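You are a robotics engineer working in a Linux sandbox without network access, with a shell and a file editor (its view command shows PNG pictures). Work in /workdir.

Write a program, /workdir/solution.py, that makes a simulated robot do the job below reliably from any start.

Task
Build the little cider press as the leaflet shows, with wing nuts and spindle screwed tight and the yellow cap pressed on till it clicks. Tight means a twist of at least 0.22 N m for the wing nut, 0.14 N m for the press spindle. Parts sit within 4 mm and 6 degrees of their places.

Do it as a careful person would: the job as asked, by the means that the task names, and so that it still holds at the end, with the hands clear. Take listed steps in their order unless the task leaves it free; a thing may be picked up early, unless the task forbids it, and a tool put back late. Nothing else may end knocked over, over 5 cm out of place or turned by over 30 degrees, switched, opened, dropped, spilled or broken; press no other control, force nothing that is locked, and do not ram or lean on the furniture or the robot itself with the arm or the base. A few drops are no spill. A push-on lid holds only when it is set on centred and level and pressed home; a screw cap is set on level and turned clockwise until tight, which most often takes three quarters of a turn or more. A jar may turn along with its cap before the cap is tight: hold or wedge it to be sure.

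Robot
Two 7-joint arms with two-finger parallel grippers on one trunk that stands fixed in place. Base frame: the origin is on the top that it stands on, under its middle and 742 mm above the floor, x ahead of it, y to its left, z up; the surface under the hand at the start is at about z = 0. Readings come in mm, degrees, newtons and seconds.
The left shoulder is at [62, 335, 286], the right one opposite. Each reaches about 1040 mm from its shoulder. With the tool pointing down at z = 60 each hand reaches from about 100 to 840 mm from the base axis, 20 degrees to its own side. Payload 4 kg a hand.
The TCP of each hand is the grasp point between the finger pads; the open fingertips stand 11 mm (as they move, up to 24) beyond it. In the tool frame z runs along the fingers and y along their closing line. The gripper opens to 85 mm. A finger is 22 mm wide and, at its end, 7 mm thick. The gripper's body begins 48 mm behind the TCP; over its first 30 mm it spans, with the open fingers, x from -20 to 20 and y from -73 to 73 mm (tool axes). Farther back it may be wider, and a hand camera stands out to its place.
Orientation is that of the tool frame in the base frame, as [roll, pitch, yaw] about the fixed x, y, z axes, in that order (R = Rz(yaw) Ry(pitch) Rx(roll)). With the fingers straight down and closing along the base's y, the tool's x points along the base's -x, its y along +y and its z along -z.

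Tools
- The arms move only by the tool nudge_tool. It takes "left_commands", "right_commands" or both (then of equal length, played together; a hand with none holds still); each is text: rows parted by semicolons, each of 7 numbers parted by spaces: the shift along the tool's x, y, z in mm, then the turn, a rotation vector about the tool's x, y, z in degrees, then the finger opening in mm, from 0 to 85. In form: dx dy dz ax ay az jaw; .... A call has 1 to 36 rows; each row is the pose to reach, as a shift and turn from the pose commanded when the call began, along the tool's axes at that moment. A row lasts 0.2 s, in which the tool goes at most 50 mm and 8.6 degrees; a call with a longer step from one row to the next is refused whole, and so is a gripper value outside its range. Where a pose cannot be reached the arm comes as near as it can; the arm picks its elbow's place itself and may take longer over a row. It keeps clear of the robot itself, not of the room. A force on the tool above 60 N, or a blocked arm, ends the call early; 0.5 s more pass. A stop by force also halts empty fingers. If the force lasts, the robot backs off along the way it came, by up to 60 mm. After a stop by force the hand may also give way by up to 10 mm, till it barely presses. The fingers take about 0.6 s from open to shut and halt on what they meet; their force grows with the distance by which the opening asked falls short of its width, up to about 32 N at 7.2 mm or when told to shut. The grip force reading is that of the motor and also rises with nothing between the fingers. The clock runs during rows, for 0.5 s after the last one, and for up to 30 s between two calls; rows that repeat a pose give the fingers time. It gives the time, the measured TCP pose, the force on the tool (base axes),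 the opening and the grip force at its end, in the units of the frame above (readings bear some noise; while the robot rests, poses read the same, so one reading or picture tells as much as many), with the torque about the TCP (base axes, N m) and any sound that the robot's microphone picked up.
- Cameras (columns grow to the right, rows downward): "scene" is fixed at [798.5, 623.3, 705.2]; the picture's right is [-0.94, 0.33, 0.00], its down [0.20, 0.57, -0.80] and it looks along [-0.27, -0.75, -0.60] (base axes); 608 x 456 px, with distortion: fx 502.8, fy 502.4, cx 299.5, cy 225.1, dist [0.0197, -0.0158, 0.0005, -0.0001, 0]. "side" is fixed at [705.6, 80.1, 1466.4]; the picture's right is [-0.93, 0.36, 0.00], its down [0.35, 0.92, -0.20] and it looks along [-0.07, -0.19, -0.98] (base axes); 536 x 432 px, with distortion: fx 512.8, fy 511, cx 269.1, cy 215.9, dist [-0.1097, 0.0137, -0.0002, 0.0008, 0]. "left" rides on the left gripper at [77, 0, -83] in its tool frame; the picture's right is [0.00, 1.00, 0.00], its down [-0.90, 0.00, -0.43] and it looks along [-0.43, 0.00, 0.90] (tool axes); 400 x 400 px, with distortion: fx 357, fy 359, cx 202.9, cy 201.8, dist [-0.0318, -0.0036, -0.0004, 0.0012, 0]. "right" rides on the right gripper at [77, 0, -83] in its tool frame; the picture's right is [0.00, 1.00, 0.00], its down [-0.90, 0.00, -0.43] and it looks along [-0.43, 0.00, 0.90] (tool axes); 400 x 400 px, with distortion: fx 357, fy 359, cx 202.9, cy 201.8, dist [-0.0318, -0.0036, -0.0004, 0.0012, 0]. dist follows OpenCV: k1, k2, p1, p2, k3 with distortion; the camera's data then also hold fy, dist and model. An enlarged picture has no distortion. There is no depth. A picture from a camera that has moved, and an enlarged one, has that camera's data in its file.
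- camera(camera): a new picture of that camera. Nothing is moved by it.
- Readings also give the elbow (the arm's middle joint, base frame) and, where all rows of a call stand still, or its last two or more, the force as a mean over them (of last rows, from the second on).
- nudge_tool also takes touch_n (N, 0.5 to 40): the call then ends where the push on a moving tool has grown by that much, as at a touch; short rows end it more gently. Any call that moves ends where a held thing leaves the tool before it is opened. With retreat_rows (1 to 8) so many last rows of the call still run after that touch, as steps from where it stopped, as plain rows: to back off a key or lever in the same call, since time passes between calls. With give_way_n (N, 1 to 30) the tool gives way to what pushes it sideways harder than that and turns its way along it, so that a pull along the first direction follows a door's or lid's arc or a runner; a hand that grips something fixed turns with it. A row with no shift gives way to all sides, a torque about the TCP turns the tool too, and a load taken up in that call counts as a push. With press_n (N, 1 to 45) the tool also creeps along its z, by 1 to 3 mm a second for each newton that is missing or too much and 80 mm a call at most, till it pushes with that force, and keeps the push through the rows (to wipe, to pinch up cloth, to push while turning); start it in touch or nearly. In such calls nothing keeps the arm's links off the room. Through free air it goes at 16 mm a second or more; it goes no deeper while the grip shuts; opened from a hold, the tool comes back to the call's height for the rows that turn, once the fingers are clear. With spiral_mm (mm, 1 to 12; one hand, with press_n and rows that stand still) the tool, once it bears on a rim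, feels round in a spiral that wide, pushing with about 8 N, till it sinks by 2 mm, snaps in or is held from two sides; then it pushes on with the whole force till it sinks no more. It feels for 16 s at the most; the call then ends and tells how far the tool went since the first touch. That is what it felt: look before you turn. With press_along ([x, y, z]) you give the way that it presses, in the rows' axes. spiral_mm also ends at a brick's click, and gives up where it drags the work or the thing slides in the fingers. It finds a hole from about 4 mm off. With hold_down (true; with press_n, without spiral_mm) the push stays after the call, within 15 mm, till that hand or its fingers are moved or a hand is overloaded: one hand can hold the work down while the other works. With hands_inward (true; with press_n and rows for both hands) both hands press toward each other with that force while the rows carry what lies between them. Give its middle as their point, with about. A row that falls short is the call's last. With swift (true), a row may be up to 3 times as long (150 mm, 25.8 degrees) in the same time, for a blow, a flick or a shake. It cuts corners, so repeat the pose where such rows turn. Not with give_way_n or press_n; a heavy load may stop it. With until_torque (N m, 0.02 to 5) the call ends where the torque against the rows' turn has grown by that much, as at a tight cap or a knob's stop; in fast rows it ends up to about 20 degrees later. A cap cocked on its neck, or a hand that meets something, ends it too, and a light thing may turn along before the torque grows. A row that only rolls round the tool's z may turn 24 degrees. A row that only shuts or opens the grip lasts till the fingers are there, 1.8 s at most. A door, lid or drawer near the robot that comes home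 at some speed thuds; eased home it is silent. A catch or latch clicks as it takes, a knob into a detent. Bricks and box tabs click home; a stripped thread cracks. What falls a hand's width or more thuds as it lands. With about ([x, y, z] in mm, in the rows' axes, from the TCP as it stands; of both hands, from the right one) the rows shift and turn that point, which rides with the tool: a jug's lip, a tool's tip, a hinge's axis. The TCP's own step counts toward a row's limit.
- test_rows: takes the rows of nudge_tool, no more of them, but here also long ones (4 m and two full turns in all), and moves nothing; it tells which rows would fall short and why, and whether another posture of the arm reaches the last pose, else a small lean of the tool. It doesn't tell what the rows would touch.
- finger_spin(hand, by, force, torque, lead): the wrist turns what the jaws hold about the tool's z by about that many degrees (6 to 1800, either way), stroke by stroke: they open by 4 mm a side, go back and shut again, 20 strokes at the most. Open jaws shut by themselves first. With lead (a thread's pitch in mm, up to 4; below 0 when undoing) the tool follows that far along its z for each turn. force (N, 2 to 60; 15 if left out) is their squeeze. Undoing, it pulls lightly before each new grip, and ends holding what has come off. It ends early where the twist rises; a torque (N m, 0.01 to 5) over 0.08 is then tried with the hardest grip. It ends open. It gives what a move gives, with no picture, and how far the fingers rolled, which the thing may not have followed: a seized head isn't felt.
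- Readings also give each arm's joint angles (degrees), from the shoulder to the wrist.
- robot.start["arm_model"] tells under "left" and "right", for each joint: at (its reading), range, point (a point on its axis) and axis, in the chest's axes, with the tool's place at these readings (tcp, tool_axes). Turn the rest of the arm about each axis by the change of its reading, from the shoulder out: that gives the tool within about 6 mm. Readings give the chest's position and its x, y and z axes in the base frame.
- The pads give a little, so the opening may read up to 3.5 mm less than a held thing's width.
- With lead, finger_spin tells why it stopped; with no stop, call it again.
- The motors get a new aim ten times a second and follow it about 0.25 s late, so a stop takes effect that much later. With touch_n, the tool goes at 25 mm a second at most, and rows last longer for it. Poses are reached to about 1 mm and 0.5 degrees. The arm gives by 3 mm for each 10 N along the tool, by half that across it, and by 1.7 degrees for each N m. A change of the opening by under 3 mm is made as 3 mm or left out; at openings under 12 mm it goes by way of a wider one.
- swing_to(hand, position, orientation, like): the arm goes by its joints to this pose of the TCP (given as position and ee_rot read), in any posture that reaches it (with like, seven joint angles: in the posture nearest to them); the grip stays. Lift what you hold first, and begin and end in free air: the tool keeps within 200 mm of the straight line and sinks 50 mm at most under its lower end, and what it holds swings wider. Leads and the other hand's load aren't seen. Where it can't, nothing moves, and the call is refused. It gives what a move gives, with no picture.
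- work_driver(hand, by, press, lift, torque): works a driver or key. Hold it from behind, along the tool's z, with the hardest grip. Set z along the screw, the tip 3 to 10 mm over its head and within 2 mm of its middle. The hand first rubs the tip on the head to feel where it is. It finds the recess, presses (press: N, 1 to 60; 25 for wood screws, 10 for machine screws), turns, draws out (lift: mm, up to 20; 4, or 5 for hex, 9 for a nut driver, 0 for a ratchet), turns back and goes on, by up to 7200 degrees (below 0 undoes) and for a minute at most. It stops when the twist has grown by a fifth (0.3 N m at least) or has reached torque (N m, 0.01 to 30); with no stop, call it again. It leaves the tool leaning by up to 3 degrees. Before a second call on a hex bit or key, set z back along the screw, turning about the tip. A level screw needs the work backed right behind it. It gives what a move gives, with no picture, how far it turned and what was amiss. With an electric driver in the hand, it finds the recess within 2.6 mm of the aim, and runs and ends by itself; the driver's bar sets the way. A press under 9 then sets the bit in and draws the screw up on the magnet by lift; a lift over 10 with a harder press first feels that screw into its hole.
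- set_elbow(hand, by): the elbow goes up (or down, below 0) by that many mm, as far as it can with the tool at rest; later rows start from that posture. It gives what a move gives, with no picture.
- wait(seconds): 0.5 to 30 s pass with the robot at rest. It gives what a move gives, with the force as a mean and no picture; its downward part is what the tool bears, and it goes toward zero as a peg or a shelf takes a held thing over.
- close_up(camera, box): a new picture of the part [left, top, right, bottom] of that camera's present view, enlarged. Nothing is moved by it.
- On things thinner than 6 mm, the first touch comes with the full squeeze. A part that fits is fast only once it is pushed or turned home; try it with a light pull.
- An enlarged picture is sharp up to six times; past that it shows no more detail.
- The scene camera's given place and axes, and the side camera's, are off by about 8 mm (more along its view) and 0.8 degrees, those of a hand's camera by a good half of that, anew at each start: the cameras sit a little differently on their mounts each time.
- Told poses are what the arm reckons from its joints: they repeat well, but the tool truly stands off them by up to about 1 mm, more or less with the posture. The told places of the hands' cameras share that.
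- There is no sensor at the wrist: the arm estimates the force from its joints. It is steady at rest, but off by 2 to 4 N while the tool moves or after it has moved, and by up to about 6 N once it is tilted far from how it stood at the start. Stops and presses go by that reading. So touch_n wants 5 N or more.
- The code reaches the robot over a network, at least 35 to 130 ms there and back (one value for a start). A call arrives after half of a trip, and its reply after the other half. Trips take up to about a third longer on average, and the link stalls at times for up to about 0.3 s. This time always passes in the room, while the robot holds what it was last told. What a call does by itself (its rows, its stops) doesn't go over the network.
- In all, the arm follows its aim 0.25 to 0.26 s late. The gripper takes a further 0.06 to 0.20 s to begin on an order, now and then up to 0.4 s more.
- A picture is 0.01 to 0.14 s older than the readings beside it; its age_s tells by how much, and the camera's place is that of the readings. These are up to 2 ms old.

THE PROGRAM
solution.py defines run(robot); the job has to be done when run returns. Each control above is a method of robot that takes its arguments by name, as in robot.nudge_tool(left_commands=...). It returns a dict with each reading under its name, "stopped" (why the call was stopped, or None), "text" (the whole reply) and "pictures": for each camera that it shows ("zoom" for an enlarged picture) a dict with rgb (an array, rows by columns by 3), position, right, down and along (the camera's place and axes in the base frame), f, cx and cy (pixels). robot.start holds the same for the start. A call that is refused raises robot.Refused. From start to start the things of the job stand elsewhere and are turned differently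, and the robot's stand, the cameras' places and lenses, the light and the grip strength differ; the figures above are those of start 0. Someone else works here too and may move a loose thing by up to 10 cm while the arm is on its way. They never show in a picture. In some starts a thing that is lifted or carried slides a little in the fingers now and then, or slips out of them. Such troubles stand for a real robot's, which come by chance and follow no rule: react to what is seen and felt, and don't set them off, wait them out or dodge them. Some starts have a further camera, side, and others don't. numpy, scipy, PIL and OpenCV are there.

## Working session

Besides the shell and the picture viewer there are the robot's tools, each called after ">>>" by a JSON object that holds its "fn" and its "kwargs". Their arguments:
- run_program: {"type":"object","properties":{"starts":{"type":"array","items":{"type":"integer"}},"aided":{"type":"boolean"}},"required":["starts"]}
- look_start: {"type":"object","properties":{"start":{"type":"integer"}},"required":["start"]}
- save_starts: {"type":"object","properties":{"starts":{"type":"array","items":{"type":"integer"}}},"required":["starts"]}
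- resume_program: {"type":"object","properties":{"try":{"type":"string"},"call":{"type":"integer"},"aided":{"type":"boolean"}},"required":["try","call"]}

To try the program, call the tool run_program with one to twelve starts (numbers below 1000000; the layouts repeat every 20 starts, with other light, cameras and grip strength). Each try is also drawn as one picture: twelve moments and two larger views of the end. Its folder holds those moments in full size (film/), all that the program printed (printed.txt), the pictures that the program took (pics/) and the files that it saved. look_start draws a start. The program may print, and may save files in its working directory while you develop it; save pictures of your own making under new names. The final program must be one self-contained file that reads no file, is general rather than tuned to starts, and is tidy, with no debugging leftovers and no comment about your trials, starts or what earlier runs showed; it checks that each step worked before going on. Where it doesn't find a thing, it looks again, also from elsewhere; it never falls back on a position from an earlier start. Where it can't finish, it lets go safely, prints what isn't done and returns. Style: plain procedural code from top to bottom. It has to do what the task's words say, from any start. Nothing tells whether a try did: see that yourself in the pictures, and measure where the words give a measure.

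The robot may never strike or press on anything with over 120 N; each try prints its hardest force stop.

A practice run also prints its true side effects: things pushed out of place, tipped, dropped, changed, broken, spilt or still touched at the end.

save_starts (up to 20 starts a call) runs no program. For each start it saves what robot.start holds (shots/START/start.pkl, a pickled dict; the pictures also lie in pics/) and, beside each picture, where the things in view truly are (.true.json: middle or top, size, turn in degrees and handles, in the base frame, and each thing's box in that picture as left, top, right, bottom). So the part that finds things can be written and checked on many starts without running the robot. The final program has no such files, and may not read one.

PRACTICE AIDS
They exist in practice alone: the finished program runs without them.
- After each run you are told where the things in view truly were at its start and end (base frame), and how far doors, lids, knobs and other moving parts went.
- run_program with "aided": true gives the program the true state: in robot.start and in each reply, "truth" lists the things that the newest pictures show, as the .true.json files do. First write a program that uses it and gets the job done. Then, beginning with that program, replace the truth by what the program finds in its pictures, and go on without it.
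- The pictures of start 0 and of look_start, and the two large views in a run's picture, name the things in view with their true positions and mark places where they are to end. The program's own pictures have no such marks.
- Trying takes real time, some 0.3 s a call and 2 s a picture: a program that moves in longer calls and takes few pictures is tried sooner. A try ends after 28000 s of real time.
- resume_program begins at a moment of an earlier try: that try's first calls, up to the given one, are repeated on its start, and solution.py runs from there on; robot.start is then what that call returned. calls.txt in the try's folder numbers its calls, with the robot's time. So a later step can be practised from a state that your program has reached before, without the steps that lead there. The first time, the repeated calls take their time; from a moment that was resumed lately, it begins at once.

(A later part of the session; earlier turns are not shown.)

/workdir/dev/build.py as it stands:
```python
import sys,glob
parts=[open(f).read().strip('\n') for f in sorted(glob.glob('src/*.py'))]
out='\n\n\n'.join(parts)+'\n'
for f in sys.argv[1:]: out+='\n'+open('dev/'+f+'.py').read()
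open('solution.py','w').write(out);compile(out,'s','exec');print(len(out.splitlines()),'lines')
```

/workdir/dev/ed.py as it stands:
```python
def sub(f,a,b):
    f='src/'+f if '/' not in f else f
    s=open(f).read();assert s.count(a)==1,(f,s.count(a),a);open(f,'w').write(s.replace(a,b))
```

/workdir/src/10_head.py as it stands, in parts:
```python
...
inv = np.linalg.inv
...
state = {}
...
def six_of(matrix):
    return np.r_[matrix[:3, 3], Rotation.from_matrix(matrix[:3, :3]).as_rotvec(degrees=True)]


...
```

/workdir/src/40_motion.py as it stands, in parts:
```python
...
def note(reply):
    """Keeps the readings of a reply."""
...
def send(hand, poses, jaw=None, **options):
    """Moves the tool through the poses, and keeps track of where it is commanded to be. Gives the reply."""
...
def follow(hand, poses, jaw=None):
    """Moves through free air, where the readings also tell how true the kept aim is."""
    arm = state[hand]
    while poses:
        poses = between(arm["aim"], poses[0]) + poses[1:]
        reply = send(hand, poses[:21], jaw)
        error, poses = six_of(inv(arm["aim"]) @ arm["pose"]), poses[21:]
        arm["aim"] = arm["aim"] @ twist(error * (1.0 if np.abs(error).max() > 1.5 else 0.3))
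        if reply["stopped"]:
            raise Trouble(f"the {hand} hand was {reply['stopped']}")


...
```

View /workdir/runs/026_start8/film.png

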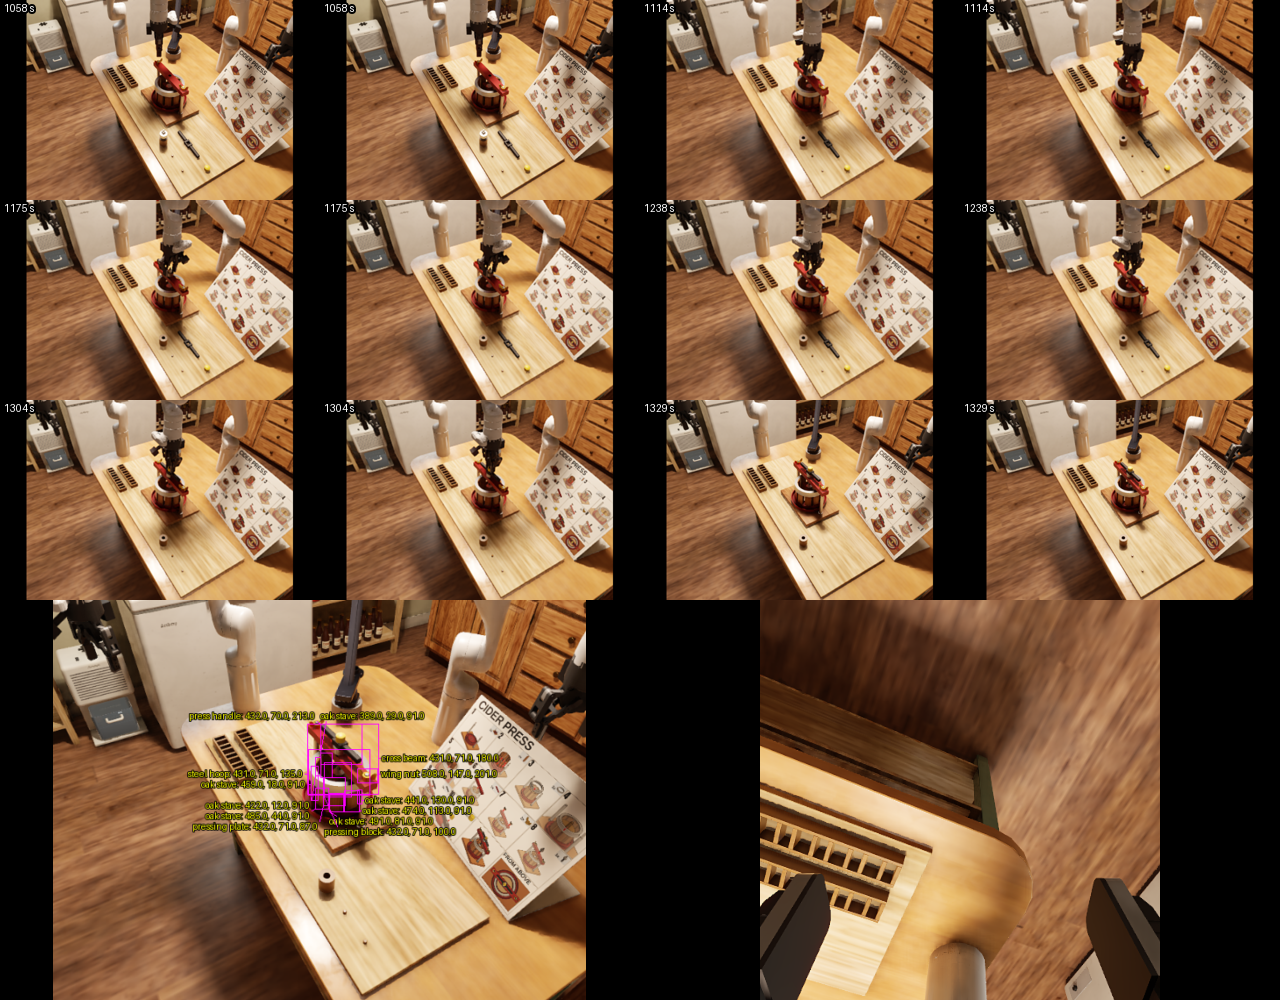

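```bash
cd /workdir; grep -h "  send" runs/024_start*/log.txt | grep -v -E "stopped|tighten<|press_on<|roll<" | awk '{print}' | cut -c1-235 | head -70; sed -n 748,756p runs/026_start8/calls.txt
```

```text
 532  898.1   send lift<fetch right 1 [ 604.   198.    62.    88.9  -15.7 -179.5] e [-2.4 -0.7  3.5  0.4 -0.3  0.4] F [ 0.7  0.7 -0.6] T [-0.22  0.17  0.16] w 20.0   [42.5, 70.3, 14.2, 32.4, -27.5, 69.8, 58.1]
 775 1299.3   send let_go<let_go left 3 [ 454.5 -146.5  312.7 -120.2    1.6 -179.9] e [ 0.5  0.4 -7.9  0.2  0.2  0.1] F [ 0.6  0.8 -1. ] T [-0.25  0.15 -0.08] w 31.6   [37.9, 56.6, -66.7, 31.1, 55.0, 108.4, 52.9]
 388  662.9   send feel<insert left 13 [406.8 -94.7 129.  -90.    0.  180. ] e [-0.1 -0.5 -2.8  0.   0.   0. ] F [-1.3  0.2  3.4] T [ 0.06 -0.12  0.13] w 39.9   [60.7, 42.1, 18.0, 80.0, -13.8, 60.0, 49.8]
 389  664.5   send set_jaw<let_go left 2 [406.8 -94.6 129.  -90.    0.  180. ] e [-0.2 -0.5 -2.8  0.   0.   0. ] F [-0.7 -0.2  0. ] T [-0.01 -0.14  0.12] w 49.5   [60.7, 42.1, 18.0, 80.0, -13.8, 60.0, 49.8]
 412  706.1   send feel<insert left 11 [405.5 -95.2 196.2 -90.   -0.1 180. ] e [ 0.1 -0.4 -2.9  0.1  0.1  0. ] F [-0.5 -0.3  0.7] T [0.13 0.03 0.06] w 34.0   [59.9, 37.6, 16.6, 74.5, -10.8, 69.3, 47.2]
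 413  708.1   send set_jaw<let_go left 2 [405.4 -95.3 196.4 -90.    0.  179.9] e [ 0.2 -0.3 -3.1 -0.   0.   0. ] F [-0.7 -1.  -1.3] T [ 0.2  -0.07  0.06] w 43.6   [59.8, 37.7, 16.5, 74.5, -10.8, 69.4, 47.2]
 746 1338.3   send feel<insert left 5 [405.8 -94.9 248.2 -60.1   1.4 179.8] e [ 0.7 -0.5 -2.5 -0.1  0.3  0.1] F [-1.9 -0.7  6. ] T [ 0.15 -0.11  0.03] w 21.4   [44.8, 36.9, -11.8, 65.9, 7.2, 79.3, 4.4]
 747 1339.9   send set_jaw<let_go left 2 [405.8 -94.9 248.2 -60.1   1.4 179.8] e [ 0.7 -0.5 -2.5 -0.1  0.3  0.1] F [-1.8 -0.9  1.8] T [ 0.16 -0.1   0.03] w 30.7   [44.8, 36.9, -11.8, 65.9, 7.2, 79.2, 4.4]
 148  275.7   send feel<insert left 8 [ 473.9  113.3  154.8   44.8    0.  -179.7] e [-0.5  0.  -2.8  0.2 -0.   0.2] F [-2.9  0.8  6.3] T [-0.06 -0.12 -0.14] w 30.0   [19.6, 31.3, -12.0, 95.0, 7.7, 54.8, -79.1]
 149  277.7   send set_jaw<let_go left 2 [ 473.6  113.3  154.7   44.8    0.  -179.8] e [-0.7 -0.2 -2.7  0.1 -0.   0.2] F [-1.   0.7 -0.4] T [-0.2  -0.13 -0.1 ] w 38.9   [19.6, 31.2, -12.0, 95.1, 7.6, 54.7, -79.1]
 414  669.3   send feel<insert left 11 [431.8  70.8 196.1  45.1   0.  179.9] e [-0.2  0.2 -3.  -0.   0.  -0. ] F [-0.9  2.6  1.9] T [-0.41  0.    0.13] w 34.1   [40.1, 25.6, 7.8, 95.1, -3.9, 59.6, -76.1]
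 415  671.3   send set_jaw<let_go left 2 [431.7  70.9 196.1  45.1   0.  180. ] e [-0.2  0.1 -3.   0.1  0.  -0. ] F [-0.7  2.2 -0.6] T [-0.38 -0.11  0.22] w 43.7   [40.1, 25.6, 7.8, 95.1, -3.9, 59.6, -76.2]
 479  794.2   send set_jaw<screw_down left 2 [ 508.3  147.1  221.3 -112.7    0.1  179.9] e [ 0.1 -0.3  2.7 -0.1 -0.  -0.2] F [-0.8  0.6 -1.2] T [-0.03 -0.32  0.12] w 61.9   [-9.0, 38.7, -54.8, 84.5, 32.3, 73.6, 63.7]
 524  878.4   send feel<fetch left 7 [ 781.8  210.7   36.9   45.6   -7.8 -179.9] e [-0.6 -0.8  3.1  0.1 -0.2 -0.1] F [-0.1  1.2 -0.8] T [0.04 0.01 0.09] w 44.4   [10.1, 73.1, -9.2, 29.4, 16.1, 74.2, -62.0]
 527  881.1   send set_jaw<fetch left 2 [ 781.8  210.8   37.4   45.6   -7.8 -179.9] e [-0.5 -0.9  2.6  0.1 -0.2 -0.1] F [-0.4  0.9 -0.8] T [ 0.1  -0.05  0.09] w 19.9   [10.1, 73.1, -9.2, 29.5, 16.1, 74.1, -62.0]
 528  882.0   send lift<fetch left 1 [ 781.1  210.8   61.8   45.6   -7.8 -179.9] e [-1.  -1.4  3.2  0.1 -0.2 -0.1] F [-1.5  1.1 -0.5] T [-0.05 -0.21  0.17] w 19.9   [10.2, 71.6, -9.1, 28.3, 15.8, 76.7, -61.6]
 561  944.2   send set_jaw<screw_down right 2 [ 354.8   -4.9  222.3  -41.4    0.2 -179.9] e [ 0.   0.4  3.1  0.1 -0.3 -0.1] F [-0.6 -0.2  1.3] T [-0.1  -0.15  0.03] w 62.4   [92.7, 37.8, 74.9, 96.7, -37.9, 75.5, -51.9]
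 717 1242.3   send travel<fetch left 13 [ 656.8  215.1   92.5   45.4   -0.1 -179.9] e [ 0.8 -2.7  0.5  0.1  0.1 -0.4] F [-0.3  1.4  0.1] T [-0.27 -0.07  0.03] w 49.9   [21.6, 52.6, 22.8, 66.7, -19.8, 64.5, -43.8]
 751 1289.0   send feel<insert left 5 [ 432.    71.2  248.7  -44.8    1.5 -179.9] e [ 0.3 -0.1 -2.8  0.1  0.3 -0.1] F [-0.8  2.8  5.7] T [-0.28 -0.25  0.1 ] w 22.1   [38.9, 23.5, 5.9, 87.8, -2.1, 70.3, 12.1]
 752 1290.8   send set_jaw<let_go left 2 [432.   71.2 248.8 -44.8   1.7 180. ] e [ 0.3 -0.1 -2.9  0.   0.1 -0.1] F [-0.5  2.1 -0.3] T [-0.29 -0.16  0.22] w 30.7   [38.9, 23.6, 5.9, 87.6, -2.1, 70.6, 12.1]
 374  593.9   send feel<insert left 23 [431.8  71.  118.3 -45.2  -0.1 180. ] e [-0.2 -0.5 -3.  -0.   0.   0.1] F [0.3 0.8 6.7] T [0.12 0.25 0.12] w 15.9   [25.3, 33.0, -13.9, 100.8, 10.2, 47.3, 1.2]
 375  595.5   send set_jaw<let_go left 2 [431.7  71.  118.2 -45.2  -0.1 180. ] e [-0.2 -0.4 -2.9 -0.   0.   0.1] F [ 1.2 -0.   0.8] T [0.08 0.15 0.07] w 24.8   [25.3, 33.0, -13.9, 100.8, 10.2, 47.3, 1.2]
 422  679.2   send feel<insert left 11 [431.8  71.  196.1  44.9   0.3 180. ] e [ 0.2 -0.  -2.7 -0.  -0.1  0. ] F [1.3 0.6 3.4] T [0.07 0.37 0.06] w 34.0   [42.0, 25.7, 10.8, 95.0, -5.7, 59.9, -74.2]
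 423  681.4   send set_jaw<let_go left 2 [431.7  71.1 196.1  44.9   0.3 180. ] e [ 0.2 -0.2 -2.7 -0.  -0.1  0. ] F [2.1 0.1 0.1] T [0.08 0.28 0.09] w 43.5   [42.0, 25.7, 10.8, 95.1, -5.7, 59.9, -74.2]
 148  293.4   send feel<insert right 8 [ 456.3  -84.3  154.5   89.9    0.2 -179.9] e [-0.3  0.4 -2.8  0.  -0.2  0. ] F [-1.1 -1.3  6.5] T [-0.25  0.22  0.22] w 30.0   [16.1, 32.9, -23.8, 94.9, 15.5, 55.7, 44.5]
 149  295.0   send set_jaw<let_go right 2 [ 456.2  -84.2  154.5   89.9    0.2 -179.8] e [-0.2  0.3 -2.8  0.1 -0.2  0. ] F [0.8 0.6 0.9] T [-0.06  0.1   0.19] w 38.8   [16.1, 32.9, -23.8, 94.9, 15.5, 55.8, 44.5]
 532  924.5   send fetch<mount right 1 [606.7 192.4  72.3  90.2 -16.3 179.9] e [ 1.7  1.1 -3.6 -0.   0.3 -0.2] F [-0.9 -0.8  1.4] T [ 0.01 -0.19  0.01] w 43.6   [29.9, 72.8, -38.9, 32.9, 26.3, 68.8, 43.0]
 533  926.9   send feel<fetch right 8 [ 604.7  198.7   37.6   90.2  -16.1 -180. ] e [-1.8 -0.9  3.   0.1  0.1 -0.2] F [-0.8  0.   0.5] T [-0.08 -0.06  0.16] w 43.6   [30.6, 75.5, -38.1, 32.8, 26.5, 66.2, 43.1]
 537  930.8   send lift<fetch right 2 [ 604.8  199.1   63.1   89.7  -15.7 -179.8] e [-1.3 -0.8  2.7  0.1 -0.3  0.3] F [-0.8 -0.1 -1.1] T [-0.01 -0.13  0.1 ] w 20.0   [31.3, 74.1, -38.0, 30.6, 25.9, 69.6, 42.7]
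 538  933.5   send travel<insert right 21 [610.2 124.7  90.9  77.2 -16.  179.9] e [ 130.2 -167.1  125.9   11.7    0.1  -41.5] F [-1.8 -0.9 -0.4] T [ 0.18 -0.13  0.13] w 0.0 EXC  
 734 1317.3   send set_jaw<screw_down right 2 [ 455.1 -143.6  218.4  -64.3    0.   179.9] e [-2.7 -0.1  2.  -0.1 -0.  -0.1] F [-1.3 -0.5  1.2] T [ 0.06 -0.14  0.11] w 46.0   [72.9, 48.4, 89.7, 97.3, -48.6, 85.1, -42.0]
 792 1406.6   send let_go<let_go left 3 [ 455.6 -145.4  310.8   29.8    1.9 -179.9] e [-0.1 -0.  -6.4  0.2 -0.1  0. ] F [ 0.7 -0.1 -0.6] T [0.   0.25 0.02] w 31.2   [58.5, 48.7, 33.8, 34.1, -27.0, 102.1, -70.0]
 146  281.1   send feel<insert right 8 [455.6 -83.5 154.8  90.    0.2 179.9] e [-0.3  0.3 -2.6 -0.  -0.1  0. ] F [-2.1 -3.2  3.5] T [ 0.32 -0.13 -0.04] w 30.0   [15.4, 33.0, -25.3, 95.0, 16.6, 55.7, 43.5]
 391  657.0   send feel<insert left 13 [ 455.2 -146.1  129.   -89.8   -0.3  180. ] e [-0.7  0.3 -2.8  0.   0.1 -0.2] F [-1.8  2.4  5.3] T [-0.37 -0.27 -0.07] w 40.0   [56.4, 50.8, 14.2, 61.2, -11.9, 69.1, 46.8]
 392  658.8   send set_jaw<let_go left 2 [ 455.2 -146.1  129.   -89.9   -0.3  180. ] e [-0.7  0.3 -2.8  0.   0.1 -0.1] F [-1.1  1.7  2.4] T [-0.47 -0.28 -0.09] w 49.6   [56.4, 50.7, 14.2, 61.2, -11.9, 69.1, 46.8]
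 552  951.6   send fetch<mount right 1 [606.6 193.   72.   91.2 -16.3 179.7] e [ 2.3  0.5 -3.1 -0.2  0.3 -0.3] F [-1.4 -0.8  1.9] T [ 0.16 -0.27 -0.28] w 44.0   [43.3, 69.2, 19.5, 34.1, -33.2, 70.2, 62.8]
 553  953.9   send feel<fetch right 8 [ 605.6  198.5   38.    91.   -15.7 -179.8] e [-1.8 -0.4  2.6  0.2 -0.3 -0.1] F [-1.5 -1.1  0.2] T [ 0.05 -0.21 -0.16] w 44.0   [43.5, 72.5, 19.1, 32.4, -33.1, 68.9, 62.2]
 557  957.7   send lift<fetch right 1 [ 605.7  198.5   63.1   91.   -15.8 -179.8] e [-1.8 -0.3  2.5  0.2 -0.2 -0.1] F [-2.   0.5 -1.3] T [-0.13 -0.28 -0.32] w 20.0   [43.3, 71.0, 19.1, 31.3, -32.5, 71.4, 61.3]
 645 1136.9   send fetch<mount right 1 [ 605.7   55.2  141.6   -0.2   -0.2 -179.6] e [ 0.1 -0.4 -2.8  0.4  0.2 -0. ] F [-1.1 -0.9 -1. ] T [ 0.21 -0.2  -0.15] w 58.0   [46.9, 60.5, 38.5, 43.6, -33.3, 83.3, -21.5]
 150  285.6   send feel<insert left 8 [ 474.9  113.4  154.7   44.8    0.1 -179.9] e [-0.1  0.6 -2.7  0.1 -0.   0.1] F [-1.8  1.1  5.7] T [-0.08  0.14  0.  ] w 30.0   [26.2, 30.6, -1.8, 95.3, 1.0, 54.2, -73.1]
 151  287.2   send set_jaw<let_go left 2 [474.9 113.4 154.6  44.8   0.1 180. ] e [-0.1  0.6 -2.6  0.  -0.   0.1] F [-0.6  0.4  0.6] T [-0.12  0.07  0.01] w 39.2   [26.2, 30.6, -1.7, 95.3, 1.0, 54.2, -73.1]
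 431  710.5   send feel<fetch left 7 [732.  160.3  36.2  44.3  -0.1 179.9] e [ 0.7 -1.1  2.5 -0.1  0.1 -0.1] F [-1.4 -0.7  1.4] T [-0.04 -0.14 -0.07] w 43.7   [22.1, 69.8, 28.8, 39.2, -27.9, 75.3, -48.1]
 198  344.2   send lift<fetch right 2 [ 626.3 -391.9  161.6  -90.3    0.1  180. ] e [ 0.2  0.8  0.  -0.  -0.1  0.3] F [ 0.8 -0.8  0.3] T [-0.13  0.01  0.02] w 0.0 EXC  
 416  678.1   send travel<insert left 21 [465.2 164.1 111.6 -90.1  -0.1 179.8] e [-194.1   57.2  134.8   -0.2    0.1    0.1] F [1.1 1.9 1. ] T [-0.2   0.21  0.  ] w 1.9 EXC  
 453  743.3   send feel<insert left 13 [ 456.5 -144.8  135.7  -90.3    0.6 -179.9] e [-0.1 -0.2 -3.  -0.1  0.1  0.2] F [-2.1  3.7  4.2] T [-0.34  0.21  0.1 ] w 40.1   [32.3, 58.5, -46.9, 58.2, 39.9, 77.9, 18.5]
 454  744.9   send set_jaw<let_go left 2 [ 456.7 -144.7  135.6  -90.3    0.5  180. ] e [-0.2 -0.4 -2.9 -0.2  0.2  0.2] F [-1.1  2.1  0.5] T [-0.27  0.07  0.13] w 49.7   [32.2, 58.5, -46.9, 58.2, 39.8, 77.8, 18.6]
 478  788.8   send feel<insert right 11 [ 455.7 -144.1  196.6   90.     0.2  179.9] e [ 0.6  0.5 -2.9 -0.2 -0.1 -0.1] F [-1.2 -1.4  2.3] T [-0.04 -0.18  0.18] w 34.1   [29.5, 23.7, 6.1, 98.0, -2.7, 58.4, 67.5]
 479  790.4   send set_jaw<let_go right 2 [ 455.6 -144.1  196.6   90.     0.2 -179.9] e [ 0.6  0.4 -2.9  0.  -0.1 -0.1] F [-0.8 -1.3  0.4] T [-0.01 -0.11  0.2 ] w 43.7   [29.4, 23.7, 6.1, 98.0, -2.7, 58.6, 67.5]
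 845 1457.4   send travel<park left 21 [ 443.9  432.8  332.     9.2    0.3 -179.7] e [ 2.7 -0.   0.3  0.3 -0.1  0.2] F [0.5 1.2 0.4] T [-0.19  0.12  0.14] w 85.2   [8.8, 12.8, 30.4, 88.7, -6.2, 80.5, 12.9]
748 1278.3 s wait
749 1278.4 s close_up
750 1283.3 s nudge_tool
751 1284.3 s wait
752 1284.4 s close_up
753 1285.3 s nudge_tool
754 1287.2 s nudge_tool
755 1288.3 s wait
756 1288.4 s close_up
```

```bash
cd /workdir; cat > /tmp/e3.py <<'E'
from ed import sub
sub('40_motion.py','''        reply = send(hand, poses[:21], jaw)
        error, poses = six_of(inv(arm["aim"]) @ arm["pose"]), poses[21:]
''','''        reply = send(hand, poses[:21], jaw)
        if np.abs(six_of(inv(arm["aim"]) @ arm["pose"])).max() > 1.5:
            note(state["robot"].wait(seconds=0.7))
        error, poses = six_of(inv(arm["aim"]) @ arm["pose"]), poses[21:]
''')
sub('40_motion.py','''"""Moves through free air, where the readings also tell how true the kept aim is."""''','''"""Moves through free air, where the readings of the arm at rest also tell how true the kept aim is."""''')
E
PYTHONPATH=dev python3 /tmp/e3.py; python3 dev/build.py hook; cat dev/t24.py | head -40; timeout 500 python3 dev/t24.py 2>&1 | tail -5 | cut -c1-200; df -h . | tail -1
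```

```text
1728 lines
# dry run of the motion layer with a fake robot: plan + travel for all parts with real leaflet
from t5 import *
import ld
G=ld.__dict__
class Fake:
    Refused=RuntimeError
    def nudge_tool(s,**k):
        h=[x for x in HANDS if x+'_commands' in k][0];rows=np.array([[float(v) for v in r.split()] for r in k[h+'_commands'].split(';')])
        assert len(rows)<=36
        prev=np.eye(4);a=state[h]
        for r in rows:
            T=twist(r[:6]);d=six_of(inv(prev)@T);assert norm(d[:3])<=50 and (norm(d[3:])<=8.6 or (norm(d[3:5])<.1 and abs(d[5])<=24)),d
            prev=T;s.path.append((h,a['aim']@T,a['load']))
        a['pose']=a['aim']@prev;a['joints']=[0,20,0,70,0,90,wrist_turn(h,a['pose'])*(1 if h=='right' else -1)];return {'stopped':None}
F=Fake()
for n,leaf in(('23_9',(-174,-163,-1)),('23_14',(-125,-135,0)),('23_13',(-295,-172,-8))):
    setup(n);truthlist();state['robot']=F;F.path=[];state['shunned']=[('table',np.eye(4)),('leaflet',pose(leaf[0],leaf[1],0,leaf[2]))]
    for h in HANDS: state[h].update(aim=state[h]['pose'],width=30,joints=[0,20,0,70,0,90,0])
    def go(name,goals):
        guess=state['found'][name].pop(0);hand,place,pinch,grip=plan(name,guess,goals,[]);arm=state[use(hand)];F.path=[];t=time.time()
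        travel(hand,place@grip@pose(z=-60));glide(hand,place@grip);arm.update(load=name,pinch=pinch,grip=grip);lift(hand,30);n0=len(F.path)
        goal=best_goal(hand,name,pinch,grip,goals)[1];travel(hand,raised(goal@grip,PARTS[name]['mouth']+15))
        things=fixed_things(hand)+loose_parts()
        c=min(clearance(hand_shape(pinch['width'],pinch['width']+6),T,things) for h,T,l in F.path);c2=min(clearance(body_of(name),T@inv(grip),things) for h,T,l in F.path[n0:])
        W=moved(inv(arm['press']),np.array([T[:3,3] for h,T,l in F.path[n0:]]))
        print(n,name,hand,'hand %.0f load %.0f'%(c,c2),'rows',len(W),'y %.0f..%.0f zmax %.0f'%(W[:,1].min(),W[:,1].max(),W[:,2].max()),'strain %.0f'%max(strain(h,T) for h,T,l in F.path),'%.1fs'%(time.time()-t),flush=True)
        arm['load']=None;home=inv(arm['press'])@goal;state['built'].append((name,home));return home
    S=list(SOCK);c=np.eye(4)
    while S:
        h=go('stave',sockets_goals(S));S=[s for s in S if gap(s,h)>10]
    for k in('hoop','plate','block','beam'): go(k,homes(k,c))
    for x in(-108,108): go('nut',homes('nut',pose(x)))
    go('spindle',homes('spindle',c,2));go('handle',homes('handle',c));go('cap',homes('cap',c))
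23_13 nut left hand 3 load 12 rows 24 y -0..150 zmax 249 strain 4 0.6s
23_13 nut left hand 3 load 12 rows 34 y -3..160 zmax 250 strain 8 1.1s
23_13 spindle left hand 15 load 15 rows 20 y 0..150 zmax 291 strain 3 1.0s
23_13 handle left hand 2 load 15 rows 24 y 0..110 zmax 274 strain 0 0.7s
23_13 cap left hand 2 load 15 rows 27 y -0..92 zmax 274 strain 3 1.0s
/dev/vda        252G  8.8G   73G  11% /
```

>>> {"fn": "run_program", "kwargs": {"starts": [20,21,22,23,24,25,26,27,28,29]}}

```text
start 20: the program ran to its end; ended at 1514 s after 874 calls; force stops 0; side effects: none; picture: runs/027_start20/film.png
truly, at the start (base frame, mm): oak stave middle [627.0, -530.0, 65.0], turned 90.0 degrees; oak stave middle [627.0, -484.0, 65.0], turned 90.0 degrees; oak stave middle [627.0, -438.0, 65.0], turned 90.0 degrees; oak stave middle [627.0, -392.0, 65.0], turned 90.0 degrees; oak stave middle [627.0, -346.0, 65.0], turned 90.0 degrees; oak stave middle [559.0, -530.0, 65.0], turned 90.0 degrees; oak stave middle [559.0, -484.0, 65.0], turned 90.0 degrees; oak stave middle [559.0, -438.0, 65.0], turned 90.0 degrees; oak stave middle [559.0, -392.0, 65.0], turned 90.0 degrees; oak stave middle [559.0, -346.0, 65.0], turned 90.0 degrees; steel hoop middle [430.0, -435.0, 24.0], turned 90.0 degrees; pressing plate middle [410.0, 85.0, 41.0], turned 90.0 degrees; pressing block middle [395.0, 220.0, 40.0], turned 90.0 degrees; cross beam middle [615.0, -145.0, 22.0], turned 90.0 degrees; press handle middle [515.0, 115.0, 19.0], turned 90.0 degrees; wing nut middle [605.0, 130.0, 24.0], turned 90.0 degrees
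truly, at the end (base frame, mm): oak stave middle [491.0, -193.0, 91.0], turned 126.0 degrees; oak stave middle [456.0, -204.0, 91.0], turned -90.0 degrees; oak stave middle [512.0, -126.0, 91.0], turned -162.0 degrees; oak stave middle [491.0, -96.0, 91.0], turned -126.0 degrees; oak stave middle [420.0, -96.0, 91.0], turned 126.0 degrees; oak stave middle [513.0, -163.0, 91.0], turned 162.0 degrees; oak stave middle [420.0, -193.0, 91.0], turned -127.0 degrees; oak stave middle [399.0, -163.0, 91.0], turned -162.0 degrees; oak stave middle [399.0, -126.0, 91.0], turned 162.0 degrees; oak stave middle [456.0, -85.0, 91.0], turned -90.0 degrees; steel hoop middle [457.0, -144.0, 135.0], turned 122.0 degrees; pressing plate middle [456.0, -145.0, 87.0], turned 92.0 degrees; pressing block middle [456.0, -145.0, 100.0], turned 90.0 degrees; cross beam middle [456.0, -145.0, 180.0], turned 90.0 degrees; press handle middle [456.0, -146.0, 213.0], turned 115.0 degrees; wing nut middle [456.0, -36.0, 201.0], turned 103.0 degrees
 874 The press is built.

start 21: the program ran to its end; ended at 1443 s after 843 calls; force stops 0; side effects: none; picture: runs/027_start21/film.png
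truly, at the start (base frame, mm): oak stave middle [627.0, -530.0, 65.0], turned 90.0 degrees; oak stave middle [627.0, -484.0, 65.0], turned 90.0 degrees; oak stave middle [627.0, -438.0, 65.0], turned 90.0 degrees; oak stave middle [627.0, -392.0, 65.0], turned 90.0 degrees; oak stave middle [627.0, -346.0, 65.0], turned 90.0 degrees; oak stave middle [559.0, -530.0, 65.0], turned 90.0 degrees; oak stave middle [559.0, -484.0, 65.0], turned 90.0 degrees; oak stave middle [559.0, -438.0, 65.0], turned 90.0 degrees; oak stave middle [559.0, -392.0, 65.0], turned 90.0 degrees; oak stave middle [559.0, -346.0, 65.0], turned 90.0 degrees; steel hoop middle [430.0, -435.0, 24.0], turned 90.0 degrees; pressing plate middle [410.0, 85.0, 41.0], turned 90.0 degrees; pressing block middle [395.0, 220.0, 40.0], turned 90.0 degrees; cross beam middle [615.0, -145.0, 22.0], turned 90.0 degrees; press handle middle [515.0, 115.0, 19.0], turned 90.0 degrees; wing nut middle [605.0, 130.0, 24.0], turned 90.0 degrees
truly, at the end (base frame, mm): oak stave middle [490.0, -193.0, 91.0], turned 126.0 degrees; oak stave middle [455.0, -205.0, 91.0], turned -90.0 degrees; oak stave middle [511.0, -126.0, 91.0], turned -162.0 degrees; oak stave middle [490.0, -97.0, 91.0], turned -126.0 degrees; oak stave middle [398.0, -126.0, 91.0], turned 162.0 degrees; oak stave middle [511.0, -163.0, 91.0], turned 162.0 degrees; oak stave middle [419.0, -193.0, 91.0], turned -126.0 degrees; oak stave middle [398.0, -164.0, 91.0], turned -162.0 degrees; oak stave middle [419.0, -96.0, 91.0], turned 126.0 degrees; oak stave middle [454.0, -85.0, 91.0], turned -90.0 degrees; steel hoop middle [455.0, -145.0, 135.0], turned 126.0 degrees; pressing plate middle [456.0, -145.0, 87.0], turned 93.0 degrees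; pressing block middle [456.0, -145.0, 100.0], turned 90.0 degrees; cross beam middle [455.0, -145.0, 180.0], turned 90.0 degrees; press handle middle [455.0, -144.0, 213.0], turned 75.0 degrees; wing nut middle [455.0, -37.0, 201.0], turned 57.0 degrees
 388 Trying again: the block was not gripped.
 843 The press is built.

start 22: the program ran to its end; ended at 1589 s after 903 calls; force stops 0; side effects: none; picture: runs/027_start22/film.png
truly, at the start (base frame, mm): oak stave middle [577.0, -480.0, 65.0], turned 90.0 degrees; oak stave middle [577.0, -434.0, 65.0], turned 90.0 degrees; oak stave middle [577.0, -388.0, 65.0], turned 90.0 degrees; oak stave middle [577.0, -342.0, 65.0], turned 90.0 degrees; oak stave middle [577.0, -296.0, 65.0], turned 90.0 degrees; oak stave middle [509.0, -480.0, 65.0], turned 90.0 degrees; oak stave middle [509.0, -434.0, 65.0], turned 90.0 degrees; oak stave middle [509.0, -388.0, 65.0], turned 90.0 degrees; oak stave middle [509.0, -342.0, 65.0], turned 90.0 degrees; oak stave middle [509.0, -296.0, 65.0], turned 90.0 degrees; steel hoop middle [380.0, -385.0, 24.0], turned 90.0 degrees; pressing plate middle [360.0, 135.0, 41.0], turned 90.0 degrees; pressing block middle [345.0, 270.0, 40.0], turned 90.0 degrees; cross beam middle [565.0, -95.0, 22.0], turned 90.0 degrees; press handle middle [465.0, 165.0, 19.0], turned 90.0 degrees; wing nut middle [555.0, 180.0, 24.0], turned 90.0 degrees
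truly, at the end (base frame, mm): oak stave middle [440.0, -144.0, 91.0], turned -54.0 degrees; oak stave middle [405.0, -155.0, 91.0], turned -90.0 degrees; oak stave middle [462.0, -77.0, 91.0], turned -162.0 degrees; oak stave middle [440.0, -47.0, 91.0], turned -125.0 degrees; oak stave middle [348.0, -77.0, 91.0], turned -18.0 degrees; oak stave middle [462.0, -114.0, 91.0], turned 162.0 degrees; oak stave middle [370.0, -144.0, 91.0], turned -126.0 degrees; oak stave middle [348.0, -114.0, 91.0], turned -162.0 degrees; oak stave middle [370.0, -47.0, 91.0], turned 126.0 degrees; oak stave middle [405.0, -35.0, 91.0], turned 90.0 degrees; steel hoop middle [404.0, -95.0, 135.0], turned 118.0 degrees; pressing plate middle [406.0, -95.0, 87.0], turned 59.0 degrees; pressing block middle [406.0, -96.0, 100.0], turned 90.0 degrees; cross beam middle [405.0, -96.0, 180.0], turned 90.0 degrees; press handle middle [404.0, -97.0, 213.0], turned 92.0 degrees; wing nut middle [405.0, 13.0, 201.0], turned 133.0 degrees
 361 Trying again: the plate is not where it was seen.
 418 Trying again: the block slipped out of the fingers.
 607 Trying again: the nut lies askew in the fingers.
 903 The press is built.

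start 23: the program ran to its end; ended at 1367 s after 808 calls; force stops 0; side effects: none; picture: runs/027_start23/film.png
truly, at the start (base frame, mm): oak stave middle [281.0, -323.0, 65.0], turned 45.0 degrees; oak stave middle [313.0, -291.0, 65.0], turned 45.0 degrees; oak stave middle [346.0, -258.0, 65.0], turned 45.0 degrees; oak stave middle [378.0, -226.0, 65.0], turned 45.0 degrees; oak stave middle [411.0, -193.0, 65.0], turned 45.0 degrees; oak stave middle [233.0, -275.0, 65.0], turned 45.0 degrees; oak stave middle [265.0, -243.0, 65.0], turned 45.0 degrees; oak stave middle [298.0, -210.0, 65.0], turned 45.0 degrees; oak stave middle [330.0, -177.0, 65.0], turned 45.0 degrees; oak stave middle [363.0, -145.0, 65.0], turned 45.0 degrees; steel hoop middle [209.0, -117.0, 24.0], turned 45.0 degrees; pressing plate middle [562.0, 265.0, 41.0], turned 45.0 degrees; pressing block middle [647.0, 371.0, 40.0], turned 45.0 degrees; cross beam middle [544.0, -42.0, 22.0], turned 45.0 degrees; press handle middle [658.0, 212.0, 19.0], turned 45.0 degrees; wing nut middle [732.0, 159.0, 24.0], turned 45.0 degrees
truly, at the end (base frame, mm): oak stave middle [422.0, 11.0, 91.0], turned 81.0 degrees; oak stave middle [388.0, 28.0, 91.0], turned 45.0 degrees; oak stave middle [484.0, 44.0, 91.0], turned -27.0 degrees; oak stave middle [490.0, 80.0, 91.0], turned 9.0 degrees; oak stave middle [440.0, 130.0, 91.0], turned 81.0 degrees; oak stave middle [458.0, 17.0, 91.0], turned 117.0 degrees; oak stave middle [372.0, 62.0, 91.0], turned 9.0 degrees; oak stave middle [377.0, 98.0, 91.0], turned -27.0 degrees; oak stave middle [404.0, 124.0, 91.0], turned 117.0 degrees; oak stave middle [474.0, 114.0, 91.0], turned -135.0 degrees; steel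 hoop middle [431.0, 72.0, 135.0], turned 45.0 degrees; pressing plate middle [432.0, 70.0, 87.0], turned -77.0 degrees; pressing block middle [432.0, 70.0, 100.0], turned 45.0 degrees; cross beam middle [431.0, 71.0, 180.0], turned 45.0 degrees; press handle middle [431.0, 71.0, 213.0], turned 45.0 degrees; wing nut middle [508.0, 147.0, 201.0], turned -97.0 degrees
 808 The press is built.

start 24: the simulator could not run this start; take another

start 25: the program ran to its end; ended at 1404 s after 834 calls; force stops 0; side effects: none; picture: runs/027_start25/film.png
truly, at the start (base frame, mm): oak stave middle [281.0, -323.0, 65.0], turned 45.0 degrees; oak stave middle [313.0, -291.0, 65.0], turned 45.0 degrees; oak stave middle [346.0, -258.0, 65.0], turned 45.0 degrees; oak stave middle [378.0, -225.0, 65.0], turned 45.0 degrees; oak stave middle [411.0, -193.0, 65.0], turned 45.0 degrees; oak stave middle [233.0, -275.0, 65.0], turned 45.0 degrees; oak stave middle [265.0, -242.0, 65.0], turned 45.0 degrees; oak stave middle [298.0, -210.0, 65.0], turned 45.0 degrees; oak stave middle [330.0, -177.0, 65.0], turned 45.0 degrees; oak stave middle [363.0, -145.0, 65.0], turned 45.0 degrees; steel hoop middle [209.0, -117.0, 24.0], turned 45.0 degrees; pressing plate middle [562.0, 265.0, 41.0], turned 45.0 degrees; pressing block middle [647.0, 371.0, 40.0], turned 45.0 degrees; cross beam middle [544.0, -42.0, 22.0], turned 45.0 degrees; press handle middle [658.0, 212.0, 19.0], turned 45.0 degrees; wing nut middle [732.0, 159.0, 24.0], turned 45.0 degrees
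truly, at the end (base frame, mm): oak stave middle [422.0, 11.0, 91.0], turned 80.0 degrees; oak stave middle [390.0, 28.0, 91.0], turned 45.0 degrees; oak stave middle [485.0, 43.0, 91.0], turned -27.0 degrees; oak stave middle [491.0, 80.0, 91.0], turned 8.0 degrees; oak stave middle [441.0, 130.0, 91.0], turned 81.0 degrees; oak stave middle [458.0, 17.0, 91.0], turned 117.0 degrees; oak stave middle [372.0, 61.0, 91.0], turned 9.0 degrees; oak stave middle [378.0, 98.0, 91.0], turned -27.0 degrees; oak stave middle [404.0, 124.0, 91.0], turned 117.0 degrees; oak stave middle [474.0, 113.0, 91.0], turned -135.0 degrees; steel hoop middle [432.0, 71.0, 135.0], turned 47.0 degrees; pressing plate middle [433.0, 69.0, 87.0], turned -94.0 degrees; pressing block middle [433.0, 69.0, 100.0], turned 45.0 degrees; cross beam middle [432.0, 70.0, 180.0], turned 45.0 degrees; press handle middle [432.0, 69.0, 213.0], turned 52.0 degrees; wing nut middle [508.0, 147.0, 201.0], turned -96.0 degrees
 834 The press is built.

start 26: the program ran to its end; ended at 1510 s after 878 calls; force stops 0; side effects: none; picture: runs/027_start26/film.png
truly, at the start (base frame, mm): oak stave middle [281.0, -323.0, 65.0], turned 45.0 degrees; oak stave middle [313.0, -291.0, 65.0], turned 45.0 degrees; oak stave middle [346.0, -258.0, 65.0], turned 45.0 degrees; oak stave middle [378.0, -225.0, 65.0], turned 45.0 degrees; oak stave middle [411.0, -193.0, 65.0], turned 45.0 degrees; oak stave middle [233.0, -275.0, 65.0], turned 45.0 degrees; oak stave middle [265.0, -242.0, 65.0], turned 45.0 degrees; oak stave middle [298.0, -210.0, 65.0], turned 45.0 degrees; oak stave middle [330.0, -177.0, 65.0], turned 45.0 degrees; oak stave middle [363.0, -145.0, 65.0],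 turned 45.0 degrees; steel hoop middle [209.0, -117.0, 24.0], turned 45.0 degrees; pressing plate middle [562.0, 265.0, 41.0], turned 45.0 degrees; pressing block middle [647.0, 371.0, 40.0], turned 45.0 degrees; cross beam middle [544.0, -42.0, 22.0], turned 45.0 degrees; press handle middle [658.0, 212.0, 19.0], turned 45.0 degrees; wing nut middle [732.0, 159.0, 24.0], turned 45.0 degrees
truly, at the end (base frame, mm): oak stave middle [422.0, 12.0, 91.0], turned 81.0 degrees; oak stave middle [389.0, 29.0, 91.0], turned 45.0 degrees; oak stave middle [485.0, 44.0, 91.0], turned -28.0 degrees; oak stave middle [491.0, 80.0, 91.0], turned 9.0 degrees; oak stave middle [441.0, 130.0, 91.0], turned 81.0 degrees; oak stave middle [459.0, 17.0, 91.0], turned 117.0 degrees; oak stave middle [372.0, 62.0, 91.0], turned 9.0 degrees; oak stave middle [378.0, 98.0, 91.0], turned -27.0 degrees; oak stave middle [404.0, 124.0, 91.0], turned 117.0 degrees; oak stave middle [474.0, 113.0, 91.0], turned -135.0 degrees; steel hoop middle [432.0, 71.0, 135.0], turned 48.0 degrees; pressing plate middle [432.0, 70.0, 87.0], turned 56.0 degrees; pressing block middle [433.0, 70.0, 100.0], turned 45.0 degrees; cross beam middle [432.0, 70.0, 180.0], turned 45.0 degrees; press handle middle [432.0, 70.0, 213.0], turned 50.0 degrees; wing nut middle [508.0, 147.0, 201.0], turned -101.0 degrees
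 714 Trying again: the spindle has shifted.
 878 The press is built.

start 27: the program ran to its end; ended at 1357 s after 813 calls; force stops 0; side effects: none; picture: runs/027_start27/film.png
truly, at the start (base frame, mm): oak stave middle [627.0, -530.0, 65.0], turned 90.0 degrees; oak stave middle [627.0, -484.0, 65.0], turned 90.0 degrees; oak stave middle [627.0, -438.0, 65.0], turned 90.0 degrees; oak stave middle [627.0, -392.0, 65.0], turned 90.0 degrees; oak stave middle [627.0, -346.0, 65.0], turned 90.0 degrees; oak stave middle [559.0, -530.0, 65.0], turned 90.0 degrees; oak stave middle [559.0, -484.0, 65.0], turned 90.0 degrees; oak stave middle [559.0, -438.0, 65.0], turned 90.0 degrees; oak stave middle [559.0, -392.0, 65.0], turned 90.0 degrees; oak stave middle [559.0, -346.0, 65.0], turned 90.0 degrees; steel hoop middle [430.0, -435.0, 24.0], turned 90.0 degrees; pressing plate middle [410.0, 85.0, 41.0], turned 90.0 degrees; pressing block middle [395.0, 220.0, 40.0], turned 90.0 degrees; cross beam middle [615.0, -145.0, 22.0], turned 90.0 degrees; press handle middle [515.0, 115.0, 19.0], turned 90.0 degrees; wing nut middle [605.0, 130.0, 24.0], turned 90.0 degrees
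truly, at the end (base frame, mm): oak stave middle [490.0, -193.0, 91.0], turned 126.0 degrees; oak stave middle [455.0, -205.0, 91.0], turned -90.0 degrees; oak stave middle [512.0, -126.0, 91.0], turned -162.0 degrees; oak stave middle [490.0, -96.0, 91.0], turned -125.0 degrees; oak stave middle [420.0, -96.0, 91.0], turned 126.0 degrees; oak stave middle [512.0, -163.0, 91.0], turned 162.0 degrees; oak stave middle [420.0, -193.0, 91.0], turned -126.0 degrees; oak stave middle [398.0, -163.0, 91.0], turned -162.0 degrees; oak stave middle [398.0, -126.0, 91.0], turned 163.0 degrees; oak stave middle [455.0, -85.0, 91.0], turned -90.0 degrees; steel hoop middle [455.0, -144.0, 135.0], turned 122.0 degrees; pressing plate middle [457.0, -145.0, 87.0], turned 104.0 degrees; pressing block middle [458.0, -145.0, 100.0], turned 90.0 degrees; cross beam middle [456.0, -145.0, 180.0], turned 90.0 degrees; press handle middle [456.0, -146.0, 213.0], turned 91.0 degrees; wing nut middle [455.0, -37.0, 201.0], turned 99.0 degrees
 658 Trying again: the spindle has shifted.
 813 The press is built.

start 28: the program ran to its end; ended at 1347 s after 808 calls; force stops 0; side effects: none; picture: runs/027_start28/film.png
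truly, at the start (base frame, mm): oak stave middle [281.0, -323.0, 65.0], turned 45.0 degrees; oak stave middle [313.0, -291.0, 65.0], turned 45.0 degrees; oak stave middle [346.0, -258.0, 65.0], turned 45.0 degrees; oak stave middle [378.0, -225.0, 65.0], turned 45.0 degrees; oak stave middle [411.0, -193.0, 65.0], turned 45.0 degrees; oak stave middle [233.0, -275.0, 65.0], turned 45.0 degrees; oak stave middle [265.0, -242.0, 65.0], turned 45.0 degrees; oak stave middle [298.0, -210.0, 65.0], turned 45.0 degrees; oak stave middle [330.0, -177.0, 65.0], turned 45.0 degrees; oak stave middle [363.0, -145.0, 65.0], turned 45.0 degrees; steel hoop middle [209.0, -117.0, 24.0], turned 45.0 degrees; pressing plate middle [562.0, 265.0, 41.0], turned 45.0 degrees; pressing block middle [647.0, 371.0, 40.0], turned 45.0 degrees; cross beam middle [544.0, -42.0, 22.0], turned 45.0 degrees; press handle middle [658.0, 212.0, 19.0], turned 45.0 degrees; wing nut middle [732.0, 159.0, 24.0], turned 45.0 degrees
truly, at the end (base frame, mm): oak stave middle [422.0, 12.0, 91.0], turned 82.0 degrees; oak stave middle [389.0, 29.0, 91.0], turned 45.0 degrees; oak stave middle [485.0, 44.0, 91.0], turned -26.0 degrees; oak stave middle [490.0, 80.0, 91.0], turned 9.0 degrees; oak stave middle [440.0, 130.0, 91.0], turned 81.0 degrees; oak stave middle [459.0, 17.0, 91.0], turned 117.0 degrees; oak stave middle [372.0, 62.0, 91.0], turned 9.0 degrees; oak stave middle [378.0, 98.0, 91.0], turned -27.0 degrees; oak stave middle [404.0, 124.0, 91.0], turned 117.0 degrees; oak stave middle [474.0, 113.0, 91.0], turned -135.0 degrees; steel hoop middle [433.0, 71.0, 135.0], turned 49.0 degrees; pressing plate middle [433.0, 69.0, 87.0], turned 43.0 degrees; pressing block middle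 [433.0, 69.0, 100.0], turned 45.0 degrees; cross beam middle [432.0, 71.0, 180.0], turned 45.0 degrees; press handle middle [432.0, 70.0, 213.0], turned 50.0 degrees; wing nut middle [508.0, 147.0, 201.0], turned -102.0 degrees
 808 The press is built.

start 29: the program ran to its end; ended at 1580 s after 914 calls; force stops 0; side effects: none; picture: runs/027_start29/film.png
truly, at the start (base frame, mm): oak stave middle [627.0, -530.0, 65.0], turned 90.0 degrees; oak stave middle [627.0, -484.0, 65.0], turned 90.0 degrees; oak stave middle [627.0, -438.0, 65.0], turned 90.0 degrees; oak stave middle [627.0, -392.0, 65.0], turned 90.0 degrees; oak stave middle [627.0, -346.0, 65.0], turned 90.0 degrees; oak stave middle [559.0, -530.0, 65.0], turned 90.0 degrees; oak stave middle [559.0, -484.0, 65.0], turned 90.0 degrees; oak stave middle [559.0, -438.0, 65.0], turned 90.0 degrees; oak stave middle [559.0, -392.0, 65.0], turned 90.0 degrees; oak stave middle [559.0, -346.0, 65.0], turned 90.0 degrees; steel hoop middle [430.0, -435.0, 24.0], turned 90.0 degrees; pressing plate middle [410.0, 85.0, 41.0], turned 90.0 degrees; pressing block middle [395.0, 220.0, 40.0], turned 90.0 degrees; cross beam middle [615.0, -145.0, 22.0], turned 90.0 degrees; press handle middle [515.0, 115.0, 19.0], turned 90.0 degrees; wing nut middle [605.0, 130.0, 24.0], turned 90.0 degrees
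truly, at the end (base frame, mm): oak stave middle [490.0, -194.0, 91.0], turned 126.0 degrees; oak stave middle [455.0, -205.0, 91.0], turned -90.0 degrees; oak stave middle [512.0, -127.0, 91.0], turned -162.0 degrees; oak stave middle [490.0, -97.0, 91.0], turned -126.0 degrees; oak stave middle [420.0, -96.0, 91.0], turned 126.0 degrees; oak stave middle [512.0, -164.0, 91.0], turned 162.0 degrees; oak stave middle [420.0, -193.0, 91.0], turned -126.0 degrees; oak stave middle [398.0, -164.0, 91.0], turned -163.0 degrees; oak stave middle [398.0, -126.0, 91.0], turned 162.0 degrees; oak stave middle [455.0, -85.0, 91.0], turned -90.0 degrees; steel hoop middle [456.0, -145.0, 135.0], turned 121.0 degrees; pressing plate middle [457.0, -145.0, 87.0], turned 89.0 degrees; pressing block middle [456.0, -145.0, 100.0], turned 90.0 degrees; cross beam middle [455.0, -145.0, 180.0], turned 90.0 degrees; press handle middle [455.0, -145.0, 213.0], turned 93.0 degrees; wing nut middle [455.0, -37.0, 201.0], turned 91.0 degrees
 139 Trying again: the stave slipped out of the fingers.
 348 Trying again: the stave slipped out of the fingers.
 914 The press is built.
```

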